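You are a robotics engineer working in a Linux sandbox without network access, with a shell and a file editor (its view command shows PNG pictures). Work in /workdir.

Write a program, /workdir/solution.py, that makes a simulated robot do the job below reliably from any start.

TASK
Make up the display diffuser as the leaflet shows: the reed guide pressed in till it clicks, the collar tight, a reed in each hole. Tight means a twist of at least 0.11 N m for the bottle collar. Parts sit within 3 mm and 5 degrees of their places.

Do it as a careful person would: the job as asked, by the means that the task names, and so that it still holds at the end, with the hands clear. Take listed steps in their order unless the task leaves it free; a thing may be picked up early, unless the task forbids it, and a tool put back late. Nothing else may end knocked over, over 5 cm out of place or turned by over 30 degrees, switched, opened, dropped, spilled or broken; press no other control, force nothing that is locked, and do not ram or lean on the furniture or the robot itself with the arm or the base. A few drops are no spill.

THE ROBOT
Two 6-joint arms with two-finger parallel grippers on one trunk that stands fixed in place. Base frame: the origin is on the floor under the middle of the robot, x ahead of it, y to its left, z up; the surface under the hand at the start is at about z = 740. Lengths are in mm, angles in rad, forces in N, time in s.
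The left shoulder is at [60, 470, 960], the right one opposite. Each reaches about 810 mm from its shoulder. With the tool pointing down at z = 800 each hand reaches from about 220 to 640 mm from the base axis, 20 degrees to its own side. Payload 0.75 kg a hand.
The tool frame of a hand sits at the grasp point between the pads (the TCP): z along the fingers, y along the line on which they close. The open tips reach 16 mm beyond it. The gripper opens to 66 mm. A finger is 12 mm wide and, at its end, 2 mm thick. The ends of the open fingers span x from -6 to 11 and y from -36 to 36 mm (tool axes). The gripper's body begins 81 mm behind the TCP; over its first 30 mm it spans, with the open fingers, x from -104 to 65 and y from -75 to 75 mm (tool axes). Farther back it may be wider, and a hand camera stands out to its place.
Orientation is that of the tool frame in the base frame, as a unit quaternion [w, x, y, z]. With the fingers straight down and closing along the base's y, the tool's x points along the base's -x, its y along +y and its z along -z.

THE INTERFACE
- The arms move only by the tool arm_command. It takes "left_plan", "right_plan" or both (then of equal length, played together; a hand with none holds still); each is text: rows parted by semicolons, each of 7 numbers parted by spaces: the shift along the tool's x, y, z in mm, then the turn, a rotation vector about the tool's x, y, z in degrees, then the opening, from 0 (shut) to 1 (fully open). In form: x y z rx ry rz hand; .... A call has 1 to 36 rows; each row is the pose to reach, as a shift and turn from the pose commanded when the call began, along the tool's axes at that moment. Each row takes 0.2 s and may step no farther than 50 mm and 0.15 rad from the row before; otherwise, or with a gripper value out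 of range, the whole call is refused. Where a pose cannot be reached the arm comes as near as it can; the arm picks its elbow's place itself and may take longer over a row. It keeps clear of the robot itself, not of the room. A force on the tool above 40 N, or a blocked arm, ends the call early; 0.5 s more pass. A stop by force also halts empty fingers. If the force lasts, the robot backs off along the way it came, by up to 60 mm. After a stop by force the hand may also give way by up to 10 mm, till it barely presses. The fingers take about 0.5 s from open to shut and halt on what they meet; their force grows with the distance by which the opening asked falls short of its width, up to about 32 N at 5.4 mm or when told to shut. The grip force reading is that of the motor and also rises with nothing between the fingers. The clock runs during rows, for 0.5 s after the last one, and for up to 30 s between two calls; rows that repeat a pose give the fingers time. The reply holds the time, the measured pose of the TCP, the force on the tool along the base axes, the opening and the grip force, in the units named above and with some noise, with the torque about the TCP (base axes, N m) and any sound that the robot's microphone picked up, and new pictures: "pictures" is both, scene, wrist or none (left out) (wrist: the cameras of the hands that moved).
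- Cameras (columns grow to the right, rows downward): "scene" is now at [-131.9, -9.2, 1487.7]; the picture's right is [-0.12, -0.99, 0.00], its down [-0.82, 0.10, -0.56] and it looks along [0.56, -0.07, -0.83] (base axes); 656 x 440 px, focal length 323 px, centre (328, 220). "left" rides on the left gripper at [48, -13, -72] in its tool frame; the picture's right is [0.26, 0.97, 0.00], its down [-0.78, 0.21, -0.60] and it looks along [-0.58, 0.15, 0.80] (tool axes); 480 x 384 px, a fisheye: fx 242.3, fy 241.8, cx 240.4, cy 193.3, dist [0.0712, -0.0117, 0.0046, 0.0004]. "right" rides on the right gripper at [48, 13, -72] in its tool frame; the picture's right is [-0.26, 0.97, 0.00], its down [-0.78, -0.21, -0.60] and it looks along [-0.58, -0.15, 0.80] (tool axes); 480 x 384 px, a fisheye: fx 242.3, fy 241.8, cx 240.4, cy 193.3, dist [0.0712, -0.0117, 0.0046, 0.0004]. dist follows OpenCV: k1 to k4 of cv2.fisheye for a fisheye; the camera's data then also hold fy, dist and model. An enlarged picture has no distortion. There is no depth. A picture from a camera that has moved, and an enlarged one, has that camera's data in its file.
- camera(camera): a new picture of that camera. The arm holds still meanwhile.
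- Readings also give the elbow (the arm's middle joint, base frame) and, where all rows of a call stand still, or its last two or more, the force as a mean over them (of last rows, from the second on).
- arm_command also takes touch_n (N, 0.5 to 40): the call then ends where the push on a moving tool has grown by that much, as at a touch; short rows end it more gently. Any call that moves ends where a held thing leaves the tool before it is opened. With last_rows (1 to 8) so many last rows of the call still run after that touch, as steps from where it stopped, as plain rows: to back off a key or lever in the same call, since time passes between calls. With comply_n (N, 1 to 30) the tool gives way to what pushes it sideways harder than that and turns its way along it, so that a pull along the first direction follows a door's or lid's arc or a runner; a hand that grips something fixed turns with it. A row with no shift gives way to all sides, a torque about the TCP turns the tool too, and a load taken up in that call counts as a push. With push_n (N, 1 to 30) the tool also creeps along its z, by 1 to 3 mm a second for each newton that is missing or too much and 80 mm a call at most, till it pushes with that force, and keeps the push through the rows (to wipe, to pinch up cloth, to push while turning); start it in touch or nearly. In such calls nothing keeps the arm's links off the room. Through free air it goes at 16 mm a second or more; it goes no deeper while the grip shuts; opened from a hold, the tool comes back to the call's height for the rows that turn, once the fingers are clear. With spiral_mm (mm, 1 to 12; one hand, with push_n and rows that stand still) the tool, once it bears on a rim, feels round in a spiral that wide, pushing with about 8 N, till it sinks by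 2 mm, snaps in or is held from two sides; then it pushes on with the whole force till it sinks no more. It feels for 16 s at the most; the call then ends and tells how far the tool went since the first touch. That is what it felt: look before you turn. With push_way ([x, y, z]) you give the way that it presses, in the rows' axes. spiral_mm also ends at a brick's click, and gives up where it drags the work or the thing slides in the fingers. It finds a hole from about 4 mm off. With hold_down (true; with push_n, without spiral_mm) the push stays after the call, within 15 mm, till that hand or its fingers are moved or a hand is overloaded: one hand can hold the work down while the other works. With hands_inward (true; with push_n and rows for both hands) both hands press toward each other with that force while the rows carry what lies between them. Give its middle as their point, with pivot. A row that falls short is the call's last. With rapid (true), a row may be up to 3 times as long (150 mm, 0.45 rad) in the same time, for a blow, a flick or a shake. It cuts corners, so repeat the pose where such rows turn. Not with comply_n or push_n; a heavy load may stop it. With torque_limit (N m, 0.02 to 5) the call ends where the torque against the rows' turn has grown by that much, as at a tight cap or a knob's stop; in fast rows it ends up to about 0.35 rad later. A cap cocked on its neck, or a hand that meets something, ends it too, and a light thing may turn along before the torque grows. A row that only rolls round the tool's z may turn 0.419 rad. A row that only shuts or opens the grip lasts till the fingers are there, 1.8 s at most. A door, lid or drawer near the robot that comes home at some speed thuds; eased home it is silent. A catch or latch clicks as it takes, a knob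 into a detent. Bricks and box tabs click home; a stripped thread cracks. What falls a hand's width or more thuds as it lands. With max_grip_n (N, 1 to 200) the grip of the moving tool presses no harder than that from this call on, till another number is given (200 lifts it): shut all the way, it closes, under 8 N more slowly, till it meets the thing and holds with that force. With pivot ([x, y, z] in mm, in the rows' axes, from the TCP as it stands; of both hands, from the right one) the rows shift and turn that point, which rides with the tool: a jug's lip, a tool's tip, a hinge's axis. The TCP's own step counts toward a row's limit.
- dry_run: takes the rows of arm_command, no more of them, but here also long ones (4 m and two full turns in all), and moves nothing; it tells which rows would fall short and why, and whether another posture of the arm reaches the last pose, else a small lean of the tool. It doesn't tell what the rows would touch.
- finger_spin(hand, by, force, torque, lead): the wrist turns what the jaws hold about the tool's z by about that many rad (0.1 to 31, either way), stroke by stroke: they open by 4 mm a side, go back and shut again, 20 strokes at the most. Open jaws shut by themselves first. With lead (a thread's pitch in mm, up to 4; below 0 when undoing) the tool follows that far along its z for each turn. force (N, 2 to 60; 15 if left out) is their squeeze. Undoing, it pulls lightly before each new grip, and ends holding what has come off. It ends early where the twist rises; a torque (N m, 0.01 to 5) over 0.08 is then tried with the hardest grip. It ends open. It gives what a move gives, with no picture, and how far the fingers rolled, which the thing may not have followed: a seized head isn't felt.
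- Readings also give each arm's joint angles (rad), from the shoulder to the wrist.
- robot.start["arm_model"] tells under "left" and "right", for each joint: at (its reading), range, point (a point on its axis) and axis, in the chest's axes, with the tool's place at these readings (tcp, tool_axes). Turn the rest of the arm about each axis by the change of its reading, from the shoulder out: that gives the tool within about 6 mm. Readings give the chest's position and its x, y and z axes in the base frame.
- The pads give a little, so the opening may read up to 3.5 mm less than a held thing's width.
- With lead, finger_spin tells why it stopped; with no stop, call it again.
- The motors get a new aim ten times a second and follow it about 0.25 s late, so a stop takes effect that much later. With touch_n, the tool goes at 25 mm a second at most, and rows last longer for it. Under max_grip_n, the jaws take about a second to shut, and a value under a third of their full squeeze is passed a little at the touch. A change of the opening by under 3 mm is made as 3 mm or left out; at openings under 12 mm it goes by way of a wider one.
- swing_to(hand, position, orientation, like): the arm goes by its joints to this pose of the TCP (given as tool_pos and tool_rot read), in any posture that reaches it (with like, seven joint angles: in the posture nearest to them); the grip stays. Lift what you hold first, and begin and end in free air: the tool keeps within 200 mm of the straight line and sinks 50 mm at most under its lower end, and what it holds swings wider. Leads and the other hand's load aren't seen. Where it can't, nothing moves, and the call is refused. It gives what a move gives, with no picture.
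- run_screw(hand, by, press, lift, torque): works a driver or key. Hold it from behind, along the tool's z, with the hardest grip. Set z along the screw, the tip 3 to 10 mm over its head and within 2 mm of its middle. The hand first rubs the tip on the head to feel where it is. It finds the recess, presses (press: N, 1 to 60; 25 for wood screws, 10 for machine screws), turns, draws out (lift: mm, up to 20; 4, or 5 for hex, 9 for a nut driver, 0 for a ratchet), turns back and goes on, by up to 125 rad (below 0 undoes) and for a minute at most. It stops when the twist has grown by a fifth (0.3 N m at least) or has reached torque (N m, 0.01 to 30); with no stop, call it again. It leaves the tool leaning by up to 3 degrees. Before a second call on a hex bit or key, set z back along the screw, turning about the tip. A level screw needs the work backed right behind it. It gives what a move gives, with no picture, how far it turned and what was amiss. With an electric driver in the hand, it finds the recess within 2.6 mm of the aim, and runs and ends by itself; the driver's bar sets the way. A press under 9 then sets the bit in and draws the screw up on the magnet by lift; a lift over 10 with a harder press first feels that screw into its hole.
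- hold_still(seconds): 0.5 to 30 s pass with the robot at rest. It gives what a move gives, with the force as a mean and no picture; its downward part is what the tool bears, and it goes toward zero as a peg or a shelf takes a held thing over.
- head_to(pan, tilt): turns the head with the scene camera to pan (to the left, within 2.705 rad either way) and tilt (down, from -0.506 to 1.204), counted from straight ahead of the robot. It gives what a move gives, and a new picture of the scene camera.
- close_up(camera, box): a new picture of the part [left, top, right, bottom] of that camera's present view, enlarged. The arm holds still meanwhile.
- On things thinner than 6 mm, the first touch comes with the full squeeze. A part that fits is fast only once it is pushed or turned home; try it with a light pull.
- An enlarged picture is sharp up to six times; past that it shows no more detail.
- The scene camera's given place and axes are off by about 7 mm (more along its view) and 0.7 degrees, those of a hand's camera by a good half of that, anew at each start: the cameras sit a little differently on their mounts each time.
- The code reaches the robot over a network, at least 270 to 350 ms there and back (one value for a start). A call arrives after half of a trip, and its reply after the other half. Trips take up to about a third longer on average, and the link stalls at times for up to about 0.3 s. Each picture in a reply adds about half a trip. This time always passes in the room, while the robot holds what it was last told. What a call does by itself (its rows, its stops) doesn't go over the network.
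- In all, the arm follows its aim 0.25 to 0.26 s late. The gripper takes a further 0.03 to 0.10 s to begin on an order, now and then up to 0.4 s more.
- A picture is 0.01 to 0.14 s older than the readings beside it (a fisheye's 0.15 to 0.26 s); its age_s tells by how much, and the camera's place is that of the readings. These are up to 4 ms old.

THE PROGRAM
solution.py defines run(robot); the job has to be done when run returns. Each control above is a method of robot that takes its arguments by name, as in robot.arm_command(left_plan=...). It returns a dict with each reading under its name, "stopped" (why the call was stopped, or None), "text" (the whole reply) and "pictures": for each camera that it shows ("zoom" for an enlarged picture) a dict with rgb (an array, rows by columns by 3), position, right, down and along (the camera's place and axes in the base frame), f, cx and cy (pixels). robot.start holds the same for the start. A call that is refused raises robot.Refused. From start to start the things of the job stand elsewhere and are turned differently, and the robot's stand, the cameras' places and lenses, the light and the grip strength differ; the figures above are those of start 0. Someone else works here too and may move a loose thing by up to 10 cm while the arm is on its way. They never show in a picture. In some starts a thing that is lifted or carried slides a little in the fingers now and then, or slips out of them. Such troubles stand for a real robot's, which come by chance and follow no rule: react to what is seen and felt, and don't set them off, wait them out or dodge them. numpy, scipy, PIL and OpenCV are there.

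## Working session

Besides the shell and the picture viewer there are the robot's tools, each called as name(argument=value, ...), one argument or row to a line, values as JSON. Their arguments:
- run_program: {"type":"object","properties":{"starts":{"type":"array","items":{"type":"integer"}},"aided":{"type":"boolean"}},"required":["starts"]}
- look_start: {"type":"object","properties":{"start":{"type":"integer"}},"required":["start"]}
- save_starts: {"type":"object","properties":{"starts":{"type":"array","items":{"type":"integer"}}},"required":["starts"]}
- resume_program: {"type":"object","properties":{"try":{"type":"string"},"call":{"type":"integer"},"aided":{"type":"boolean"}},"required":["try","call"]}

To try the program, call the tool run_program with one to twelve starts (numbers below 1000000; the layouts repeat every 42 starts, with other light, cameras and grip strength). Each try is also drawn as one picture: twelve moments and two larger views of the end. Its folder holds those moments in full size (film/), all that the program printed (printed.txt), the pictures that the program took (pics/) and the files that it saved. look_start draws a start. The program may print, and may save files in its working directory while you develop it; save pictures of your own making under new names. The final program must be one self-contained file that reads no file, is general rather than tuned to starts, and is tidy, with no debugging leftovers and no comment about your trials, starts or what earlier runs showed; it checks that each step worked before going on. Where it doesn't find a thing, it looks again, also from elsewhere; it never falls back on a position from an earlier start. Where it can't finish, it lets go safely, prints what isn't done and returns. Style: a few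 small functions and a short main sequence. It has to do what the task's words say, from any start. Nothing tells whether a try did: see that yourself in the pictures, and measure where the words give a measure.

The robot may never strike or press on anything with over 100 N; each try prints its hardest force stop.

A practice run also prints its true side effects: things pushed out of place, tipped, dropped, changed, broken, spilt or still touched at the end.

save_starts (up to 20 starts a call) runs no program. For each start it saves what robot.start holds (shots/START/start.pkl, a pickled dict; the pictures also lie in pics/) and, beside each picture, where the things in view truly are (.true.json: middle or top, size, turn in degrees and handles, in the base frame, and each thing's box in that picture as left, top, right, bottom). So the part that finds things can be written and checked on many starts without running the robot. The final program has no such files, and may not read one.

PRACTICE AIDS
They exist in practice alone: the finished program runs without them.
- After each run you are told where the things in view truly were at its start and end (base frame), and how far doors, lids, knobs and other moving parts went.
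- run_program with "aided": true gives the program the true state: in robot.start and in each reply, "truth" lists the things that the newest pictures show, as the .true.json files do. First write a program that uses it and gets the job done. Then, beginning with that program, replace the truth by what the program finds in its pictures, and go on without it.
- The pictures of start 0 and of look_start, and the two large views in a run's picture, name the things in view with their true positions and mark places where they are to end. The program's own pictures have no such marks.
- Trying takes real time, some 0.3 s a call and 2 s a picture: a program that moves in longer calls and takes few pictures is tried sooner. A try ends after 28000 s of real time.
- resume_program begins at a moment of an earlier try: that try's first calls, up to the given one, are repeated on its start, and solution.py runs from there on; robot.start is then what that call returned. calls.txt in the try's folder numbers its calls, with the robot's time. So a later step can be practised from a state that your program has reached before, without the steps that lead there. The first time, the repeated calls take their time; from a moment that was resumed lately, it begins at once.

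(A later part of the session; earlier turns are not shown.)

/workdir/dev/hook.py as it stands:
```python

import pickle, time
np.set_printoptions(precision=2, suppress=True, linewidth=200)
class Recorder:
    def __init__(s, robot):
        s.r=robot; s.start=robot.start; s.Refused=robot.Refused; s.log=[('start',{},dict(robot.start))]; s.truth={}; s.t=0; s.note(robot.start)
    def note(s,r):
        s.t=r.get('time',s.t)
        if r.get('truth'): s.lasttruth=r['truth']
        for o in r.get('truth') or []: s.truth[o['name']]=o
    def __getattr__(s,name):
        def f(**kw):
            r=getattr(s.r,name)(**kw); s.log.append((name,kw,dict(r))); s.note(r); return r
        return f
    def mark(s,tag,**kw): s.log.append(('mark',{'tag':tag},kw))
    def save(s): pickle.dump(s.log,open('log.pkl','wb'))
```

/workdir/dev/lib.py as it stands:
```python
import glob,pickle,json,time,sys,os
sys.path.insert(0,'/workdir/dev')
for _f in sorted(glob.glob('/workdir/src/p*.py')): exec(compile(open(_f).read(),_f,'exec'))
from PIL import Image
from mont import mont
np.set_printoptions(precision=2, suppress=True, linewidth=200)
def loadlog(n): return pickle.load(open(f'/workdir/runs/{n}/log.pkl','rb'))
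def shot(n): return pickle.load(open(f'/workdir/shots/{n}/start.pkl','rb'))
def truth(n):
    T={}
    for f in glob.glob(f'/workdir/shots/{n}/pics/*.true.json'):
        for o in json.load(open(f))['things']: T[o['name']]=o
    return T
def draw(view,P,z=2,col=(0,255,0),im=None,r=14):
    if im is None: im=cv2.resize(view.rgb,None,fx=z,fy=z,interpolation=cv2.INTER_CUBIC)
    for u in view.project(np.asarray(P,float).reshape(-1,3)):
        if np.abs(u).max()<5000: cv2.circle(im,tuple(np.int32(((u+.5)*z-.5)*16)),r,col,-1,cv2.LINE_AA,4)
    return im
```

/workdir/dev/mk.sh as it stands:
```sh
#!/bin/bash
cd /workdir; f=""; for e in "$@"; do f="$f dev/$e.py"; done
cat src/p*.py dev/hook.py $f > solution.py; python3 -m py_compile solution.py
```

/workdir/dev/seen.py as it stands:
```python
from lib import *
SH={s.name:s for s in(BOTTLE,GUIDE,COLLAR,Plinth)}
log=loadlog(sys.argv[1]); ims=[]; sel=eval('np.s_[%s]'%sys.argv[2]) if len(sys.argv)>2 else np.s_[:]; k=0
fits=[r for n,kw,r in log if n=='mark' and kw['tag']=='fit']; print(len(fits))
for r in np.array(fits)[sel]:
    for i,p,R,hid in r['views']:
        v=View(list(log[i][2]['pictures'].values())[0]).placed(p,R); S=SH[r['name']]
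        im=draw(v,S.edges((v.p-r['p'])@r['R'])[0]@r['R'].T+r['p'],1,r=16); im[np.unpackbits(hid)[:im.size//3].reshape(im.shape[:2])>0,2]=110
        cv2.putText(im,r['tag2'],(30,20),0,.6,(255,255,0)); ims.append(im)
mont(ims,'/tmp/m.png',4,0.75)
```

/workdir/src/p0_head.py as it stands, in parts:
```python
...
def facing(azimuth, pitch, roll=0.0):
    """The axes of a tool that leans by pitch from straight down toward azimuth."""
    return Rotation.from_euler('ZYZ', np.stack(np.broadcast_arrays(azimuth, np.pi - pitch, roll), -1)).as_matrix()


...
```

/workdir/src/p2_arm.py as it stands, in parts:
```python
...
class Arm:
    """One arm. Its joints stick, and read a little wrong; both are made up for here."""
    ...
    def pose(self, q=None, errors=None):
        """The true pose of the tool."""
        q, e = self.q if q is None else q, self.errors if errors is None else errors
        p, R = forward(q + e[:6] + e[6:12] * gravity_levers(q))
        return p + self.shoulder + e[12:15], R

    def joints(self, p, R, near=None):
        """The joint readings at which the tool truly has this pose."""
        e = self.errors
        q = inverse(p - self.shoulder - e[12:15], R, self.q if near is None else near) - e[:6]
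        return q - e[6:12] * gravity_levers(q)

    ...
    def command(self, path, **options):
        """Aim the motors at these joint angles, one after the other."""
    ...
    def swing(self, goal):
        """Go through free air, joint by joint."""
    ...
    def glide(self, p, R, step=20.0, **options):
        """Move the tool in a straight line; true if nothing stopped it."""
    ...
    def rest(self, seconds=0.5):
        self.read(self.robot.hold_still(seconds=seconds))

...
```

run_program(
  starts=[0],
  aided=true,
)

```text
start 0: the program ran to its end; ended at 712 s after 577 calls; force stops 0; side effects: df bottle is still touched; picture: runs/010_start0/film.png
truly, at the start (base frame, mm): diffuser bottle middle [420.0, 200.0, 792.0], turned -90.0 degrees; diffuser reed middle [336.0, -140.0, 762.0], turned -180.0 degrees; diffuser reed middle [358.0, -140.0, 762.0], turned -180.0 degrees; diffuser reed middle [380.0, -140.0, 762.0], turned -180.0 degrees; diffuser reed middle [402.0, -140.0, 762.0], turned -180.0 degrees; diffuser reed middle [424.0, -140.0, 762.0], turned -180.0 degrees; reed guide middle [355.0, 200.0, 756.0], turned -56.0 degrees; bottle collar middle [411.0, 271.0, 761.0], turned 16.0 degrees; diffuser parts board middle [380.0, 50.0, 751.0], turned -90.0 degrees; teak plinth middle [390.0, 70.0, 761.0], turned -90.0 degrees
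truly, at the end (base frame, mm): diffuser bottle middle [382.0, 83.0, 816.0], turned -95.0 degrees; diffuser reed middle [336.0, -140.0, 762.0], turned -180.0 degrees; diffuser reed middle [358.0, -140.0, 762.0], turned -180.0 degrees; diffuser reed middle [380.0, -140.0, 762.0], turned -180.0 degrees; diffuser reed middle [402.0, -140.0, 762.0], turned -180.0 degrees; diffuser reed middle [424.0, -140.0, 762.0], turned -180.0 degrees; reed guide middle [355.0, 200.0, 756.0], turned -56.0 degrees; bottle collar middle [411.0, 271.0, 761.0], turned 16.0 degrees; teak plinth middle [383.0, 85.0, 761.0], turned -88.0 degrees; diffuser parts board middle [380.0, 50.0, 751.0], turned -90.0 degrees; diffuser leaflet middle [733.0, 41.0, 873.0], turned -95.0 degrees
 gap: anchors [ 0.38 -0.64 -1.61] [-0.06 -0.09 -0.22] part [ 0.02 -1.27 58.12] [-0.21  0.42] 0.70
[([387.0, 76.0, 813.0], -95.0, 0), ([387.0, 77.0, 761.0], -89.0, 0)]
  gap: anchors [-0.38 -0.29 -1.14] [-0.52  0.39 -0.38] part [ 0.45 -2.04 63.9 ] [-0.06  0.31] 0.66
  gap: anchors [ 0.05 -0.71 -0.62] [ 0.19 -0.29  0.18] part [ 0.02 -1.19 64.27] [-0.01  0.06] 0.67
(0, -1) 10 bottom [ 2.24 -3.76 17.6 ] [-0.5  1.2  7. ]
  gap: anchors [ 0.46 -0.54 -1.37] [-0.18  0.17 -0.21] part [ 1.71 -3.3  60.4 ] [-0.5  0.7] 0.71
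[([388.0, 75.0, 816.0], -95.0, 1), ([386.0, 78.0, 761.0], -89.0, 0)]
  gap: anchors [ 0.37 -0.52 -1.26] [-0.03 -0.01  0.01] part [ 1.75  0.52 64.95] [-0.2   0.33] 0.69
  gap: anchors [ 0.17 -0.58 -0.91] [ 0.12 -0.05  0.1 ] part [ 2.09  1.45 62.64] [-0.16 -0.01] 0.74
(1.5, 1.5) 10 bottom [-0.33  1.2   7.49] [ 1.1 -3.3  0.4]
(1.5, 1.5) 14 bottom [-0.42  1.09  6.42] [-3.9  4.3  0.2]
(1.5, 1.5) 19 bottom [-0.99  1.91  0.38] [-1.8  3.4  0.8]
  gap: anchors [-0.03  0.13 -1.12] [-0.38  0.86 -0.02] part [-0.33  0.47 43.49] [ 0.2  -0.32] 0.71
[([386.0, 79.0, 799.0], -95.0, 0), ([386.0, 78.0, 761.0], -89.0, 0)]
  gap: anchors [-1.85  3.61 -1.11] [-2.06  4.25 -0.15] part [ 0.75 -2.47 64.41] [-0.08 -0.1 ] 0.75
  gap: anchors [ 0.28 -0.63 -1.06] [0.18 0.   0.01] part [-0.06  0.14 63.9 ] [-0.5   0.29] 0.67
(-1.5, 1.5) 10 bottom [-1.04  1.59  8.97] [-0.3 -0.6  0.5]
(-1.5, 1.5) 14 bottom [-1.19  1.99  3.92] [-0.4  1.  -0.4]
(-1.5, 1.5) 19 bottom [-0.67  1.35  1.05] [ 0.6 -0.8  0.7]
  gap: anchors [-0.28  0.12 -1.52] [-0.98  0.96  0.2 ] part [-0.2   0.52 43.71] [0.11 0.1 ] 0.74
[([384.0, 83.0, 799.0], -95.0, 0), ([384.0, 82.0, 761.0], -88.0, 0)]
  gap: anchors [-1.46  2.5  -1.11] [-1.64  2.86  0.07] part [ 4.16 -3.23 63.8 ] [0.43 0.13] 0.70
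  gap: anchors [ 0.08 -0.37 -0.99] [0.01 0.19 0.05] part [ 3.85  0.04 64.97] [-0.22 -0.1 ] 0.73
(3, 0) 10 bottom [ 4.75 -2.59 17.64] [-2.4  2.5  5.1]
  gap: anchors [ 0.15 -0.72 -0.93] [-0.2  -0.08 -0.06] part [ 4.31 -2.17 60.62] [-0.52  0.63] 0.71
[([388.0, 83.0, 816.0], -95.0, 1), ([383.0, 85.0, 761.0], -88.0, 0)]
  gap: anchors [ 0.17 -0.73 -1.03] [ 0.24 -0.13 -0.33] part [-0.07 -3.26 64.42] [-0.09  0.03] 0.69
  gap: anchors [ 0.04 -0.56 -0.87] [-0.07  0.12  0.1 ] part [ 0.65 -2.98 64.25] [-0.07  0.09] 0.70
(0, -3) 10 bottom [ 2.84 -5.85 17.7 ] [ 0.1 -0.7  6.3]
  gap: anchors [ 0.25 -0.87 -0.95] [-0.03 -0.14 -0.07] part [ 1.8  -5.34 60.75] [-0.63  0.67] 0.69
[([385.0, 79.0, 816.0], -95.0, 1), ([383.0, 85.0, 761.0], -88.0, 0)]
```

```bash
cd /workdir; head -56 runs/010_start0/printed.txt | cut -c1-170; cd dev; python3 seen.py 010_start0 0:7
```

```text
board [6. 0.]
93
[ 0.98  0.09 -0.44 -3.48 -0.83  1.13  0.   -0.04 -0.2  -0.24 -0.01 -0.  ] [-7.13  4.41 -1.02 -6.29  2.16  1.37] [-0.08  0.44  0.04]
  82.3 at [422.39 199.79 789.98] tilt [0.02 0.24] roll -0.02 F [ 1.7 -0.8 -1.5] T [-0.01, 0.06, -0.02] w 66.0 g 0.1 []
  85.3 shut [422.2  199.46 790.78] tilt [-0.09  0.2 ] roll -0.01 F [-0.1 -0.2  0.2] T [0.05, 0.02, 0.04] w 54.8 g 31.5 []
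  89.8 lifted [422.19 198.38 910.05] tilt [-0.02  0.01] roll -0.01 F [-0.9  0.2 -4.3] T [-0.06, -0.08, -0.01] w 54.8 g 32.3 []
  gap: anchors [ 0.47  0.16 -0.49] [0.69 0.71 0.41] part [-1.63  2.05 61.44] [ 0.37 -0.68] 0.69
  gap: anchors [-0.09 -0.56 -0.98] [-0.15  0.02 -0.02] part [-0.03  0.89 62.41] [ 0.03 -0.2 ] 0.70
(0, 0) 10 bottom [ 1.34 -2.2  15.77] [-1.9  1.9  8.1]
  gap: anchors [ 0.53 -0.91 -1.08] [ 0.73 -0.17 -0.16] part [ 0.55 -1.76 58.87] [-0.28  0.44] 0.72
[([391.0, 68.0, 814.0], -96.0, 0), ([390.0, 70.0, 761.0], -90.0, 0)]
  gap: anchors [ 0.5  -1.03 -0.95] [ 0.66 -0.6   0.01] part [-0.52  0.81 62.93] [-0.09 -0.19] 0.71
  gap: anchors [-0.01 -0.41 -1.15] [-0.13 -0.04 -0.01] part [-0.84  1.16 61.1 ] [ 0.23 -0.19] 0.67
(0, 0) 10 bottom [-0.57  0.77  8.08] [-2.1  1.7 -0.3]
(0, 0) 14 bottom [ 0.19 -0.24  7.56] [-0.7  2.4  0.2]
(0, 0) 19 bottom [-1.06  1.08 -0.45] [-2.   2.5  2.9]
  gap: anchors [ 0.06 -0.2  -1.34] [-0.11  0.29  0.02] part [-0.43  0.4  42.81] [ 0.37 -0.21] 0.64
[([390.0, 70.0, 798.0], -96.0, 0), ([390.0, 70.0, 761.0], -90.0, 0)]
  gap: anchors [-1.69  2.35 -1.5 ] [-2.14  2.88 -0.36] part [ 2.08 -2.95 64.32] [-0.    0.05] 0.69
  gap: anchors [ 0.27 -0.56 -0.83] [0.16 0.03 0.22] part [ 0.19 -0.36 62.76] [-0.3   0.05] 0.66
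(0, 0) 10 bottom [ 1.73 -1.87 15.9 ] [-3.5  3.7  7.1]
  gap: anchors [ 0.77 -0.93 -1.46] [ 0.41 -0.23  0.24] part [ 1.1  -1.09 58.7 ] [-0.16  0.55] 0.68
[([390.0, 71.0, 814.0], -96.0, 0), ([389.0, 72.0, 761.0], -90.0, 0)]
  gap: anchors [ 0.64 -1.06 -1.23] [ 0.42 -0.46  0.32] part [-0.3   1.33 60.43] [ 0.41 -0.55] 0.47
  gap: anchors [ 0.24 -0.58 -1.56] [-0.02 -0.27 -0.1 ] part [-0.15  1.98 62.25] [0.06 0.37] 0.68
(1, 0) 10 bottom [0.44 0.14 8.24] [-0.3  0.9  1.8]
(1, 0) 14 bottom [0.13 0.79 5.3 ] [ 1.6 -1.4 -0.2]
(1, 0) 19 bottom [ 0.3   0.71 -0.11] [-2.5  4.   2.6]
  gap: anchors [ 0.35 -0.34 -0.98] [0.35 0.34 0.17] part [ 0.14  0.32 42.76] [-0.03 -0.28] 0.71
[([390.0, 72.0, 798.0], -95.0, 0), ([389.0, 72.0, 761.0], -90.0, 0)]
  gap: anchors [-0.43  2.87 -1.56] [-1.09  3.58 -0.27] part [ 0.72 -2.57 59.81] [ 0.08 -0.15] 0.71
  gap: anchors [ 0.1  -0.78 -0.41] [ 0.37 -0.27  0.02] part [ 0.43  0.97 64.64] [-0.07  0.13] 0.69
(0, 1) 10 bottom [ 0.94 -0.15 12.51] [0.6 0.  0.5]
  gap: anchors [-0.15 -0.54 -0.4 ] [0.17 0.22 0.17] part [ 0.39  0.08 54.61] [-0.28  0.08] 0.65
[([389.0, 75.0, 810.0], -95.0, 0), ([388.0, 75.0, 761.0], -89.0, 0)]
  gap: anchors [-1.3   2.2  -1.29] [-1.63  2.74  0.16] part [ 0.78 -3.81 63.74] [-0.15  0.28] 0.71
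  gap: anchors [ 0.33 -0.44 -1.43] [0.03 0.05 0.1 ] part [-1.74 -0.11 64.32] [ 0.18 -0.03] 0.67
(-1, 0) 10 bottom [ 0.07 -1.91 15.41] [-0.2  2.   3.3]
  gap: anchors [ 0.38 -0.64 -1.61] [-0.06 -0.09 -0.22] part [ 0.02 -1.27 58.12] [-0.21  0.42] 0.70
[([387.0, 76.0, 813.0], -95.0, 0), ([387.0, 77.0, 761.0], -89.0, 0)]
  gap: anchors [-0.38 -0.29 -1.14] [-0.52  0.39 -0.38] part [ 0.45 -2.04 63.9 ] [-0.06  0.31] 0.66
  gap: anchors [ 0.05 -0.71 -0.62] [ 0.19 -0.29  0.18] part [ 0.02 -1.19 64.27] [-0.01  0.06] 0.67
(0, -1) 10 bottom [ 2.24 -3.76 17.6 ] [-0.5  1.2  7. ]
  gap: anchors [ 0.46 -0.54 -1.37] [-0.18  0.17 -0.21] part [ 1.71 -3.3  60.4 ] [-0.5  0.7] 0.71
[([388.0, 75.0, 816.0], -95.0, 1), ([386.0, 78.0, 761.0], -89.0, 0)]
  gap: anchors [ 0.37 -0.52 -1.26] [-0.03 -0.01  0.01] part [ 1.75  0.52 64.95] [-0.2   0.33] 0.69
  gap: anchors [ 0.17 -0.58 -0.91] [ 0.12 -0.05  0.1 ] part [ 2.09  1.45 62.64] [-0.16 -0.01] 0.74
(1.5, 1.5) 10 bottom [-0.33  1.2   7.49] [ 1.1 -3.3  0.4]
(1.5, 1.5) 14 bottom [-0.42  1.09  6.42] [-3.9  4.3  0.2]
(1.5, 1.5) 19 bottom [-0.99  1.91  0.38] [-1.8  3.4  0.8]
  gap: anchors [-0.03  0.13 -1.12] [-0.38  0.86 -0.02] part [-0.33  0.47 43.49] [ 0.2  -0.32] 0.71
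[([386.0, 79.0, 799.0], -95.0, 0), ([386.0, 78.0, 761.0], -89.0, 0)]
  gap: anchors [-1.85  3.61 -1.11] [-2.06  4.25 -0.15] part [ 0.75 -2.47 64.41] [-0.08 -0.1 ] 0.75
  gap: anchors [ 0.28 -0.63 -1.06] [0.18 0.   0.01] part [-0.06  0.14 63.9 ] [-0.5   0.29] 0.67
(-1.5, 1.5) 10 bottom [-1.04  1.59  8.97] [-0.3 -0.6  0.5]
(-1.5, 1.5) 14 bottom [-1.19  1.99  3.92] [-0.4  1.  -0.4]
100
```

View /tmp/m.png

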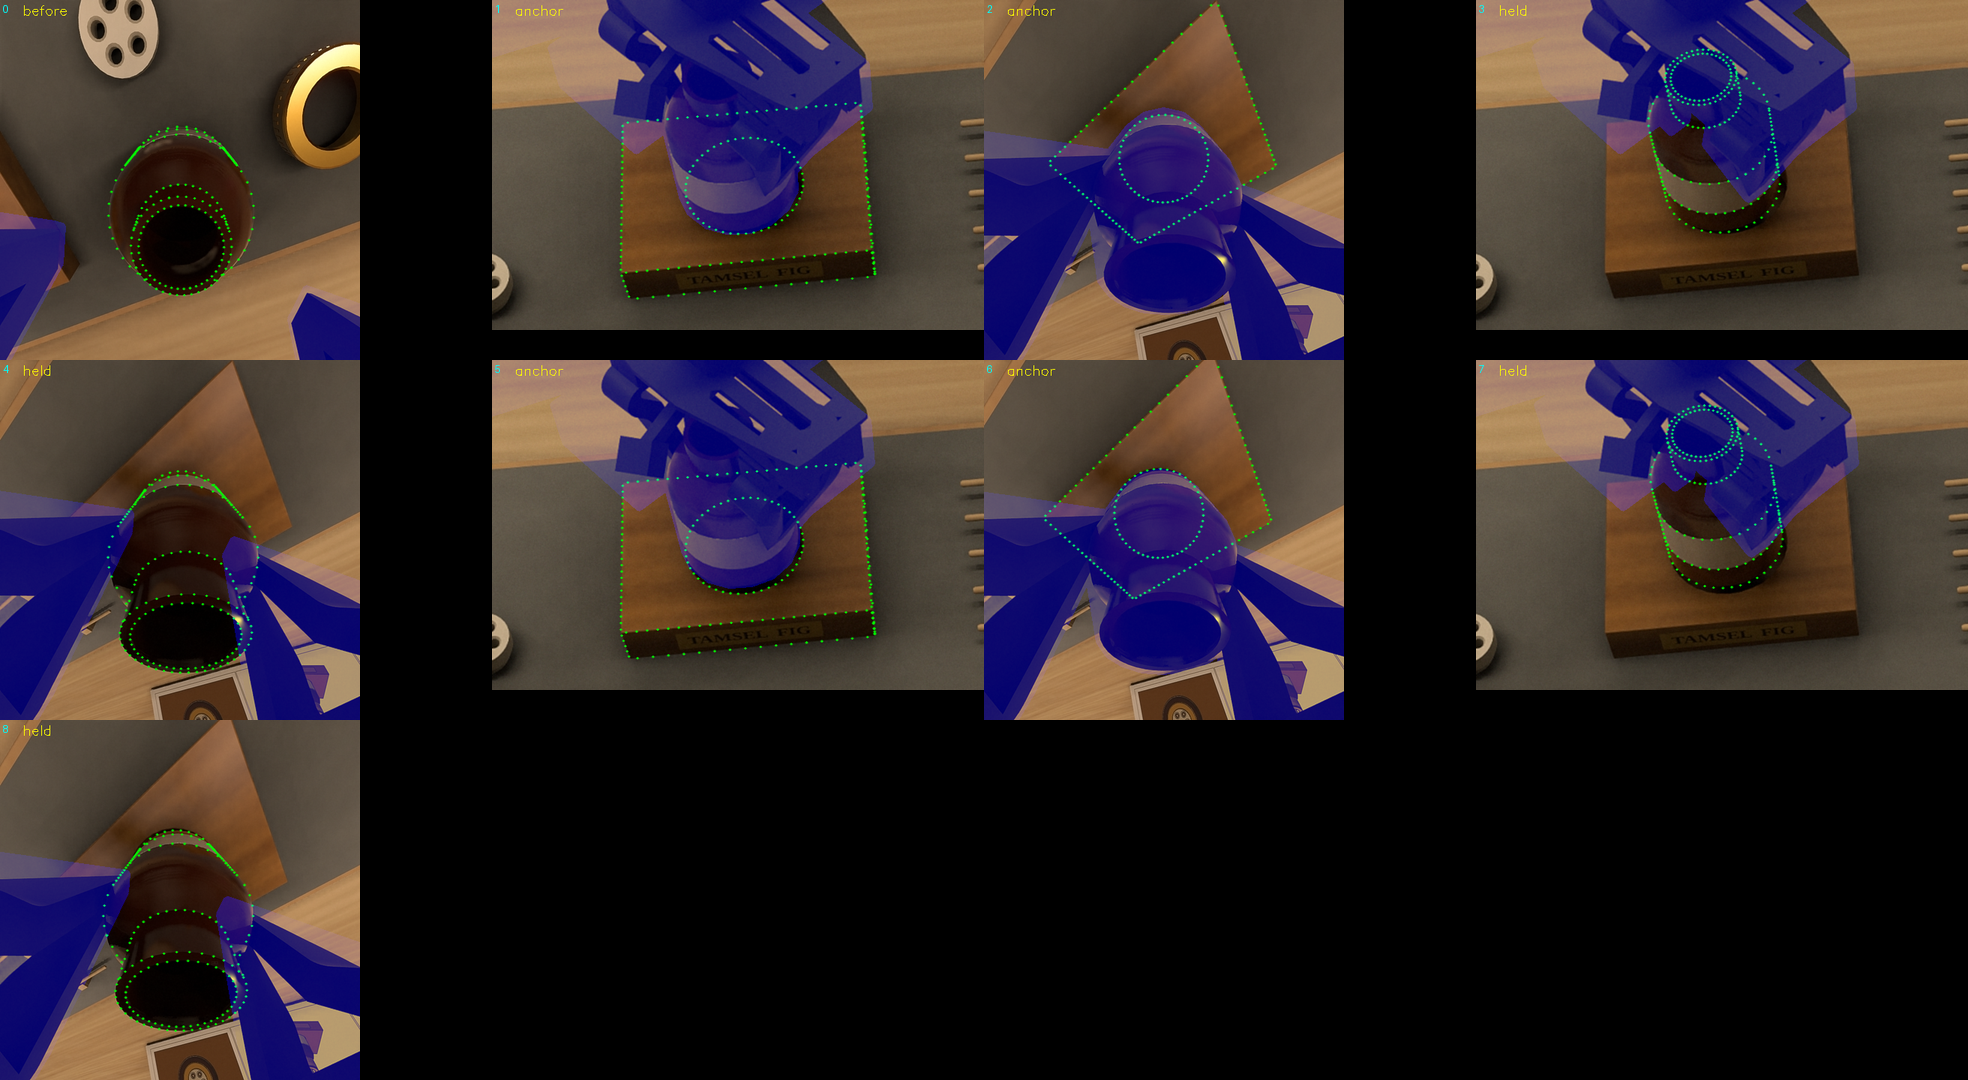

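```bash
cd /workdir; cat > dev/e9.py <<'EOF'
def run(robot):
    robot=Recorder(robot); rng=np.random.default_rng(0); np.set_printoptions(precision=1)
    try:
        a=Arm(robot,'left'); p0=np.array([390,70,900.]); R0=facing(-0.88,0.0)
        a.swing(a.joints(p0,R0)); a.glide(p0+5,R0); base=a.aim.copy(); a.rest(); q0=a.q.copy()
        def show(tag): print(tag,(a.q-q0)*1000,a.pose()[0]-p0-5)
        for s in (1,2,4,8,15): a.rest(s); show('creep %d'%s)
        for k in range(5):
            a.command([base+0.03*np.array([1,-1,1,1,1,1])]*3+[base]*3); show('same side'); a.rest(); show('   rest')
        for k in range(5):
            kick=rng.normal(0,0.02,6); amp=np.linspace(2.0,0.3,16)*(-1)**np.arange(16)
            a.command([base+kick]*2+[base+x*a.PLAY for x in np.repeat(amp,2)]+[base]*2); a.rest(); show('degauss2')
        for k in range(5):
            kick=rng.normal(0,0.02,6); amp=np.linspace(2.5,0.3,24)*(-1)**np.arange(24)
            a.command([base+kick]*2+[base+x*a.PLAY for x in amp]+[base]*2); a.rest(); show('degauss1')
        for k in range(6):
            a.command([base+1e-4*(k%2)]); a.rest(); show('tiny')
        for j in (0,1,2,4):
            aim=base.copy(); out=[]
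            for sg in (1,-1):
                for k in range(8):
                    aim[j]+=sg*a.PLAY[j]*0.5; a.command([aim]); out.append((a.q-q0)*1000)
            print('stair',j); print(np.array(out).T)
    finally: robot.save()
EOF
dev/mk.sh e9
```

```text
(no output)
```

run_program(
  starts=[0],
  aided=true,
)

```text
start 0: the program ran to its end; ended at 230 s after 114 calls; force stops 0; side effects: none; picture: runs/011_start0/film.png
truly, at the start (base frame, mm): diffuser bottle middle [420.0, 200.0, 792.0], turned -90.0 degrees; diffuser reed middle [336.0, -140.0, 762.0], turned -180.0 degrees; diffuser reed middle [358.0, -140.0, 762.0], turned -180.0 degrees; diffuser reed middle [380.0, -140.0, 762.0], turned -180.0 degrees; diffuser reed middle [402.0, -140.0, 762.0], turned -180.0 degrees; diffuser reed middle [424.0, -140.0, 762.0], turned -180.0 degrees; reed guide middle [355.0, 200.0, 756.0], turned -56.0 degrees; bottle collar middle [411.0, 271.0, 761.0], turned 16.0 degrees; diffuser parts board middle [380.0, 50.0, 751.0], turned -90.0 degrees; teak plinth middle [390.0, 70.0, 761.0], turned -90.0 degrees
truly, at the end (base frame, mm): diffuser bottle middle [420.0, 200.0, 792.0], turned -90.0 degrees; diffuser reed middle [336.0, -140.0, 762.0], turned -180.0 degrees; diffuser reed middle [358.0, -140.0, 762.0], turned -180.0 degrees; diffuser reed middle [380.0, -140.0, 762.0], turned -180.0 degrees; diffuser reed middle [402.0, -140.0, 762.0], turned -180.0 degrees; diffuser reed middle [424.0, -140.0, 762.0], turned -180.0 degrees; reed guide middle [355.0, 200.0, 756.0], turned -56.0 degrees; bottle collar middle [411.0, 271.0, 761.0], turned 16.0 degrees; teak plinth middle [390.0, 70.0, 761.0], turned -90.0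 degrees; diffuser parts board middle [380.0, 50.0, 751.0], turned -90.0 degrees; diffuser leaflet middle [733.0, 41.0, 873.0], turned -95.0 degrees
ny [ 6.1 -7.9 -9.9 -2.4  7.4  6.9] [ 1.6  0.  -3.5]
tiny [  5.9  -8.2 -10.1  -2.4   7.4   6.9] [ 1.6 -0.1 -3.3]
tiny [ 6.1 -8.7 -9.4 -2.6  6.   6.9] [ 1.7 -0.1 -3.2]
tiny [ 6.  -8.8 -9.6 -2.6  6.   6.9] [ 1.7 -0.2 -3.1]
tiny [  6.   -8.4 -10.7  -2.6   6.5   6.9] [ 1.8 -0.3 -3. ]
stair 0
[[  6.2   6.1   6.1   7.3   7.6  12.5  13.2  16.1  16.2  16.3  16.2  16.2  16.1  14.6  13.4  11.4]
 [ -8.9  -9.2  -9.2  -8.9  -9.1  -9.2  -9.   -9.6  -9.6  -9.9  -9.9  -9.9  -9.9 -10.4 -10.3 -10.1]
 [ -9.8  -9.3  -9.3  -9.6  -9.9  -8.6  -9.1  -8.4  -8.2  -7.8  -7.7  -7.4  -7.3  -6.7  -6.2  -6.6]
 [ -2.6  -2.6  -2.6  -2.8   1.8  -2.7  -2.6  -3.   -3.   -2.8  -2.9  -3.   -3.   -2.8  -2.4  -2.4]
 [  5.9   5.5   5.5   5.1   4.1   1.    2.6   1.8   2.    0.4   0.5   0.9   1.    0.9  -0.9   2.9]
 [  6.9   6.9   6.9   8.    7.8   8.1   8.3   8.    8.    8.    8.    8.    8.    8.2   7.1   7.1]]
stair 1
[[ 10.9   9.6   8.1   8.2   7.9   8.2   7.8   8.1   7.9   7.6   7.7   7.6   7.9   7.6   7.5   8. ]
 [-10.  -10.6  -9.   -2.7   0.5   5.8  14.   20.2  20.5  19.9  19.6  19.6  17.4  16.4  12.8   7.5]
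 [ -6.8  -2.8  -3.2  -2.7  -2.6  -2.8  -4.   -4.5  -6.2  -5.8  -5.7  -6.   -4.6  -4.6  -5.5  -6.4]
 [ -2.5  -2.6  -2.3  -2.4  -2.5  -2.4  -3.   -2.6  -2.9  -2.7  -3.   -2.8  -2.8  -2.9  -3.   -2.9]
 [  2.3   0.7   1.6   2.6  -1.7  -2.    0.2   4.4   4.4   0.6   1.1   3.   -4.1  -1.5   1.2   4.6]
 [  7.5   7.3   7.    6.6   6.9   7.    5.    5.    5.    5.3   5.    4.9   5.    5.3   4.9   5. ]]
stair 2
[[ 7.8  7.5  7.6  7.1  7.3  7.2  7.5  7.3  7.2  6.8  6.6  7.   6.7  6.6  6.3  6.3]
 [ 5.3  1.9  0.6 -0.1 -0.5 -0.9 -1.2 -1.9 -1.7 -2.6 -2.6 -2.6 -2.8 -3.3 -3.  -3.2]
 [-6.   0.1  3.4  4.4 11.  11.3 12.3 18.8 18.2 18.2 17.6  8.4  6.1  6.3  3.   2.4]
 [-3.1 -2.7 -3.   0.6  0.4  0.5  0.5  0.6  0.3  0.5  0.8  0.9  0.9  0.8  0.6  0.7]
 [ 4.6 -2.8 -3.8  0.2 -2.9 -4.4  1.7 -1.5  2.   7.5  1.9  6.4  0.1 -1.2  5.   2.8]
 [ 6.6  5.3  6.9  5.   5.1  5.   5.1  5.1  5.1  5.   4.9  5.   4.9  4.9  4.9  4.9]]
stair 4
[[ 6.5  6.4  6.3  6.3  6.3  5.8  5.9  5.7  5.8  5.7  5.7  5.7  5.8  5.7  5.9  5.9]
 [-3.3 -3.6 -4.1 -4.5 -4.6 -5.  -5.4 -5.8 -6.1 -6.8 -6.5 -6.1 -6.3 -6.  -6.2 -6.7]
 [ 1.4  0.9 -3.6 -4.  -4.4 -5.  -4.6 -4.  -3.9 -3.  -3.8 -4.8 -4.2 -6.4 -7.2 -9.3]
 [ 0.6  0.6  0.5  0.5  0.5  0.5  0.5  0.5  0.5  0.5  0.5  0.3  0.5  0.4  0.5  0.5]
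 [ 2.5  2.3  7.9  7.9  7.8  7.3  6.1  5.8  6.   5.5  6.3  9.2  9.4 11.2 11.5 12. ]
 [ 4.9  4.9  4.9  4.9  4.9  4.8  4.8  4.8  4.8  4.8  4.8  4.8  4.8  4.8  4.8  4.8]]
```

```bash
cd /workdir; head -32 runs/011_start0/printed.txt
```

```text
creep 1 [ 1.1 -1.1  0.2 -1.3 -0.6  0.3] [ -1.2  -0.3 -10. ]
creep 2 [ 1.2 -2.1  0.2 -1.1 -1.2  0.3] [-1.  -0.4 -9.5]
creep 4 [ 1.9 -3.4 -0.8 -1.2 -1.4  0.1] [-0.5 -0.5 -8.5]
creep 8 [ 2.3 -5.7 -0.8 -1.6 -2.   1. ] [-0.2 -0.7 -7.3]
creep 15 [ 3.3 -7.6 -2.5 -1.4 -1.3  1.2] [ 0.5 -0.6 -5.8]
same side [  5.2 -16.9  -2.5   2.4   4.6   8.2] [ 1.4  1.  -1. ]
   rest [  5.3 -16.3  -4.    2.4   4.9   8.2] [ 1.6  0.8 -0.9]
same side [  7.6 -23.1   2.6   0.8   7.4  10.4] [1.1 2.8 0.7]
   rest [  7.5 -22.2   0.8   0.4   8.   10.4] [1.2 2.5 0.8]
same side [  9.7 -22.2   2.2  -1.4   7.6  14.1] [1.6 3.2 0.4]
   rest [  9.5 -21.1   0.5  -1.3   7.5  12.4] [1.8 2.8 0.3]
same side [  6.8 -27.8  10.2  -1.2  -1.3  10.3] [0.5 2.3 0.9]
   rest [  7.  -27.6   9.5  -1.2  -1.4  10.3] [0.7 2.2 1. ]
same side [  4.6 -19.5  -3.8   0.7  11.7  11.9] [0.3 1.3 0.7]
   rest [  4.5 -18.3  -5.8   0.7  12.1  11.9] [0.5 1.  0.7]
degauss2 [ 6.1 -7.3 -7.3 -2.8 -1.4  5. ] [ 2.2 -0.8 -4.6]
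degauss2 [ 5.5 -9.1 -7.2 -1.8  1.7  4.8] [ 1.8 -0.5 -3.7]
degauss2 [  6.3 -12.7  -0.9  -2.5  -0.1   7. ] [ 1.3  0.5 -3.7]
degauss2 [  4.4 -10.2  -9.8  -2.4   7.5   3. ] [ 1.  -0.6 -2.3]
degauss2 [  4.4 -10.1  -5.7  -1.3  -1.4   4.9] [ 1.6 -1.  -3.6]
degauss1 [  6.2 -11.8  -5.3  -1.2   1.5   5.3] [ 1.9  0.1 -2.8]
degauss1 [ 6.5 -9.4 -7.7 -1.1  9.3  8.3] [ 1.4  1.  -3.4]
degauss1 [  5.   -2.3 -11.3  -1.2   2.7   7.2] [ 2.  -0.9 -6. ]
degauss1 [ 6.5 -8.9 -4.1 -1.4  2.6  7. ] [ 1.6  0.7 -4.7]
degauss1 [ 6.1 -8.1 -8.5 -2.5  7.1  6.9] [ 1.4  0.2 -3.8]
tiny [ 6.  -7.9 -9.6 -2.4  7.5  6.9] [ 1.5  0.1 -3.6]
tiny [ 6.1 -7.9 -9.9 -2.4  7.4  6.9] [ 1.6  0.  -3.5]
tiny [  5.9  -8.2 -10.1  -2.4   7.4   6.9] [ 1.6 -0.1 -3.3]
tiny [ 6.1 -8.7 -9.4 -2.6  6.   6.9] [ 1.7 -0.1 -3.2]
tiny [ 6.  -8.8 -9.6 -2.6  6.   6.9] [ 1.7 -0.2 -3.1]
tiny [  6.   -8.4 -10.7  -2.6   6.5   6.9] [ 1.8 -0.3 -3. ]
stair 0
```

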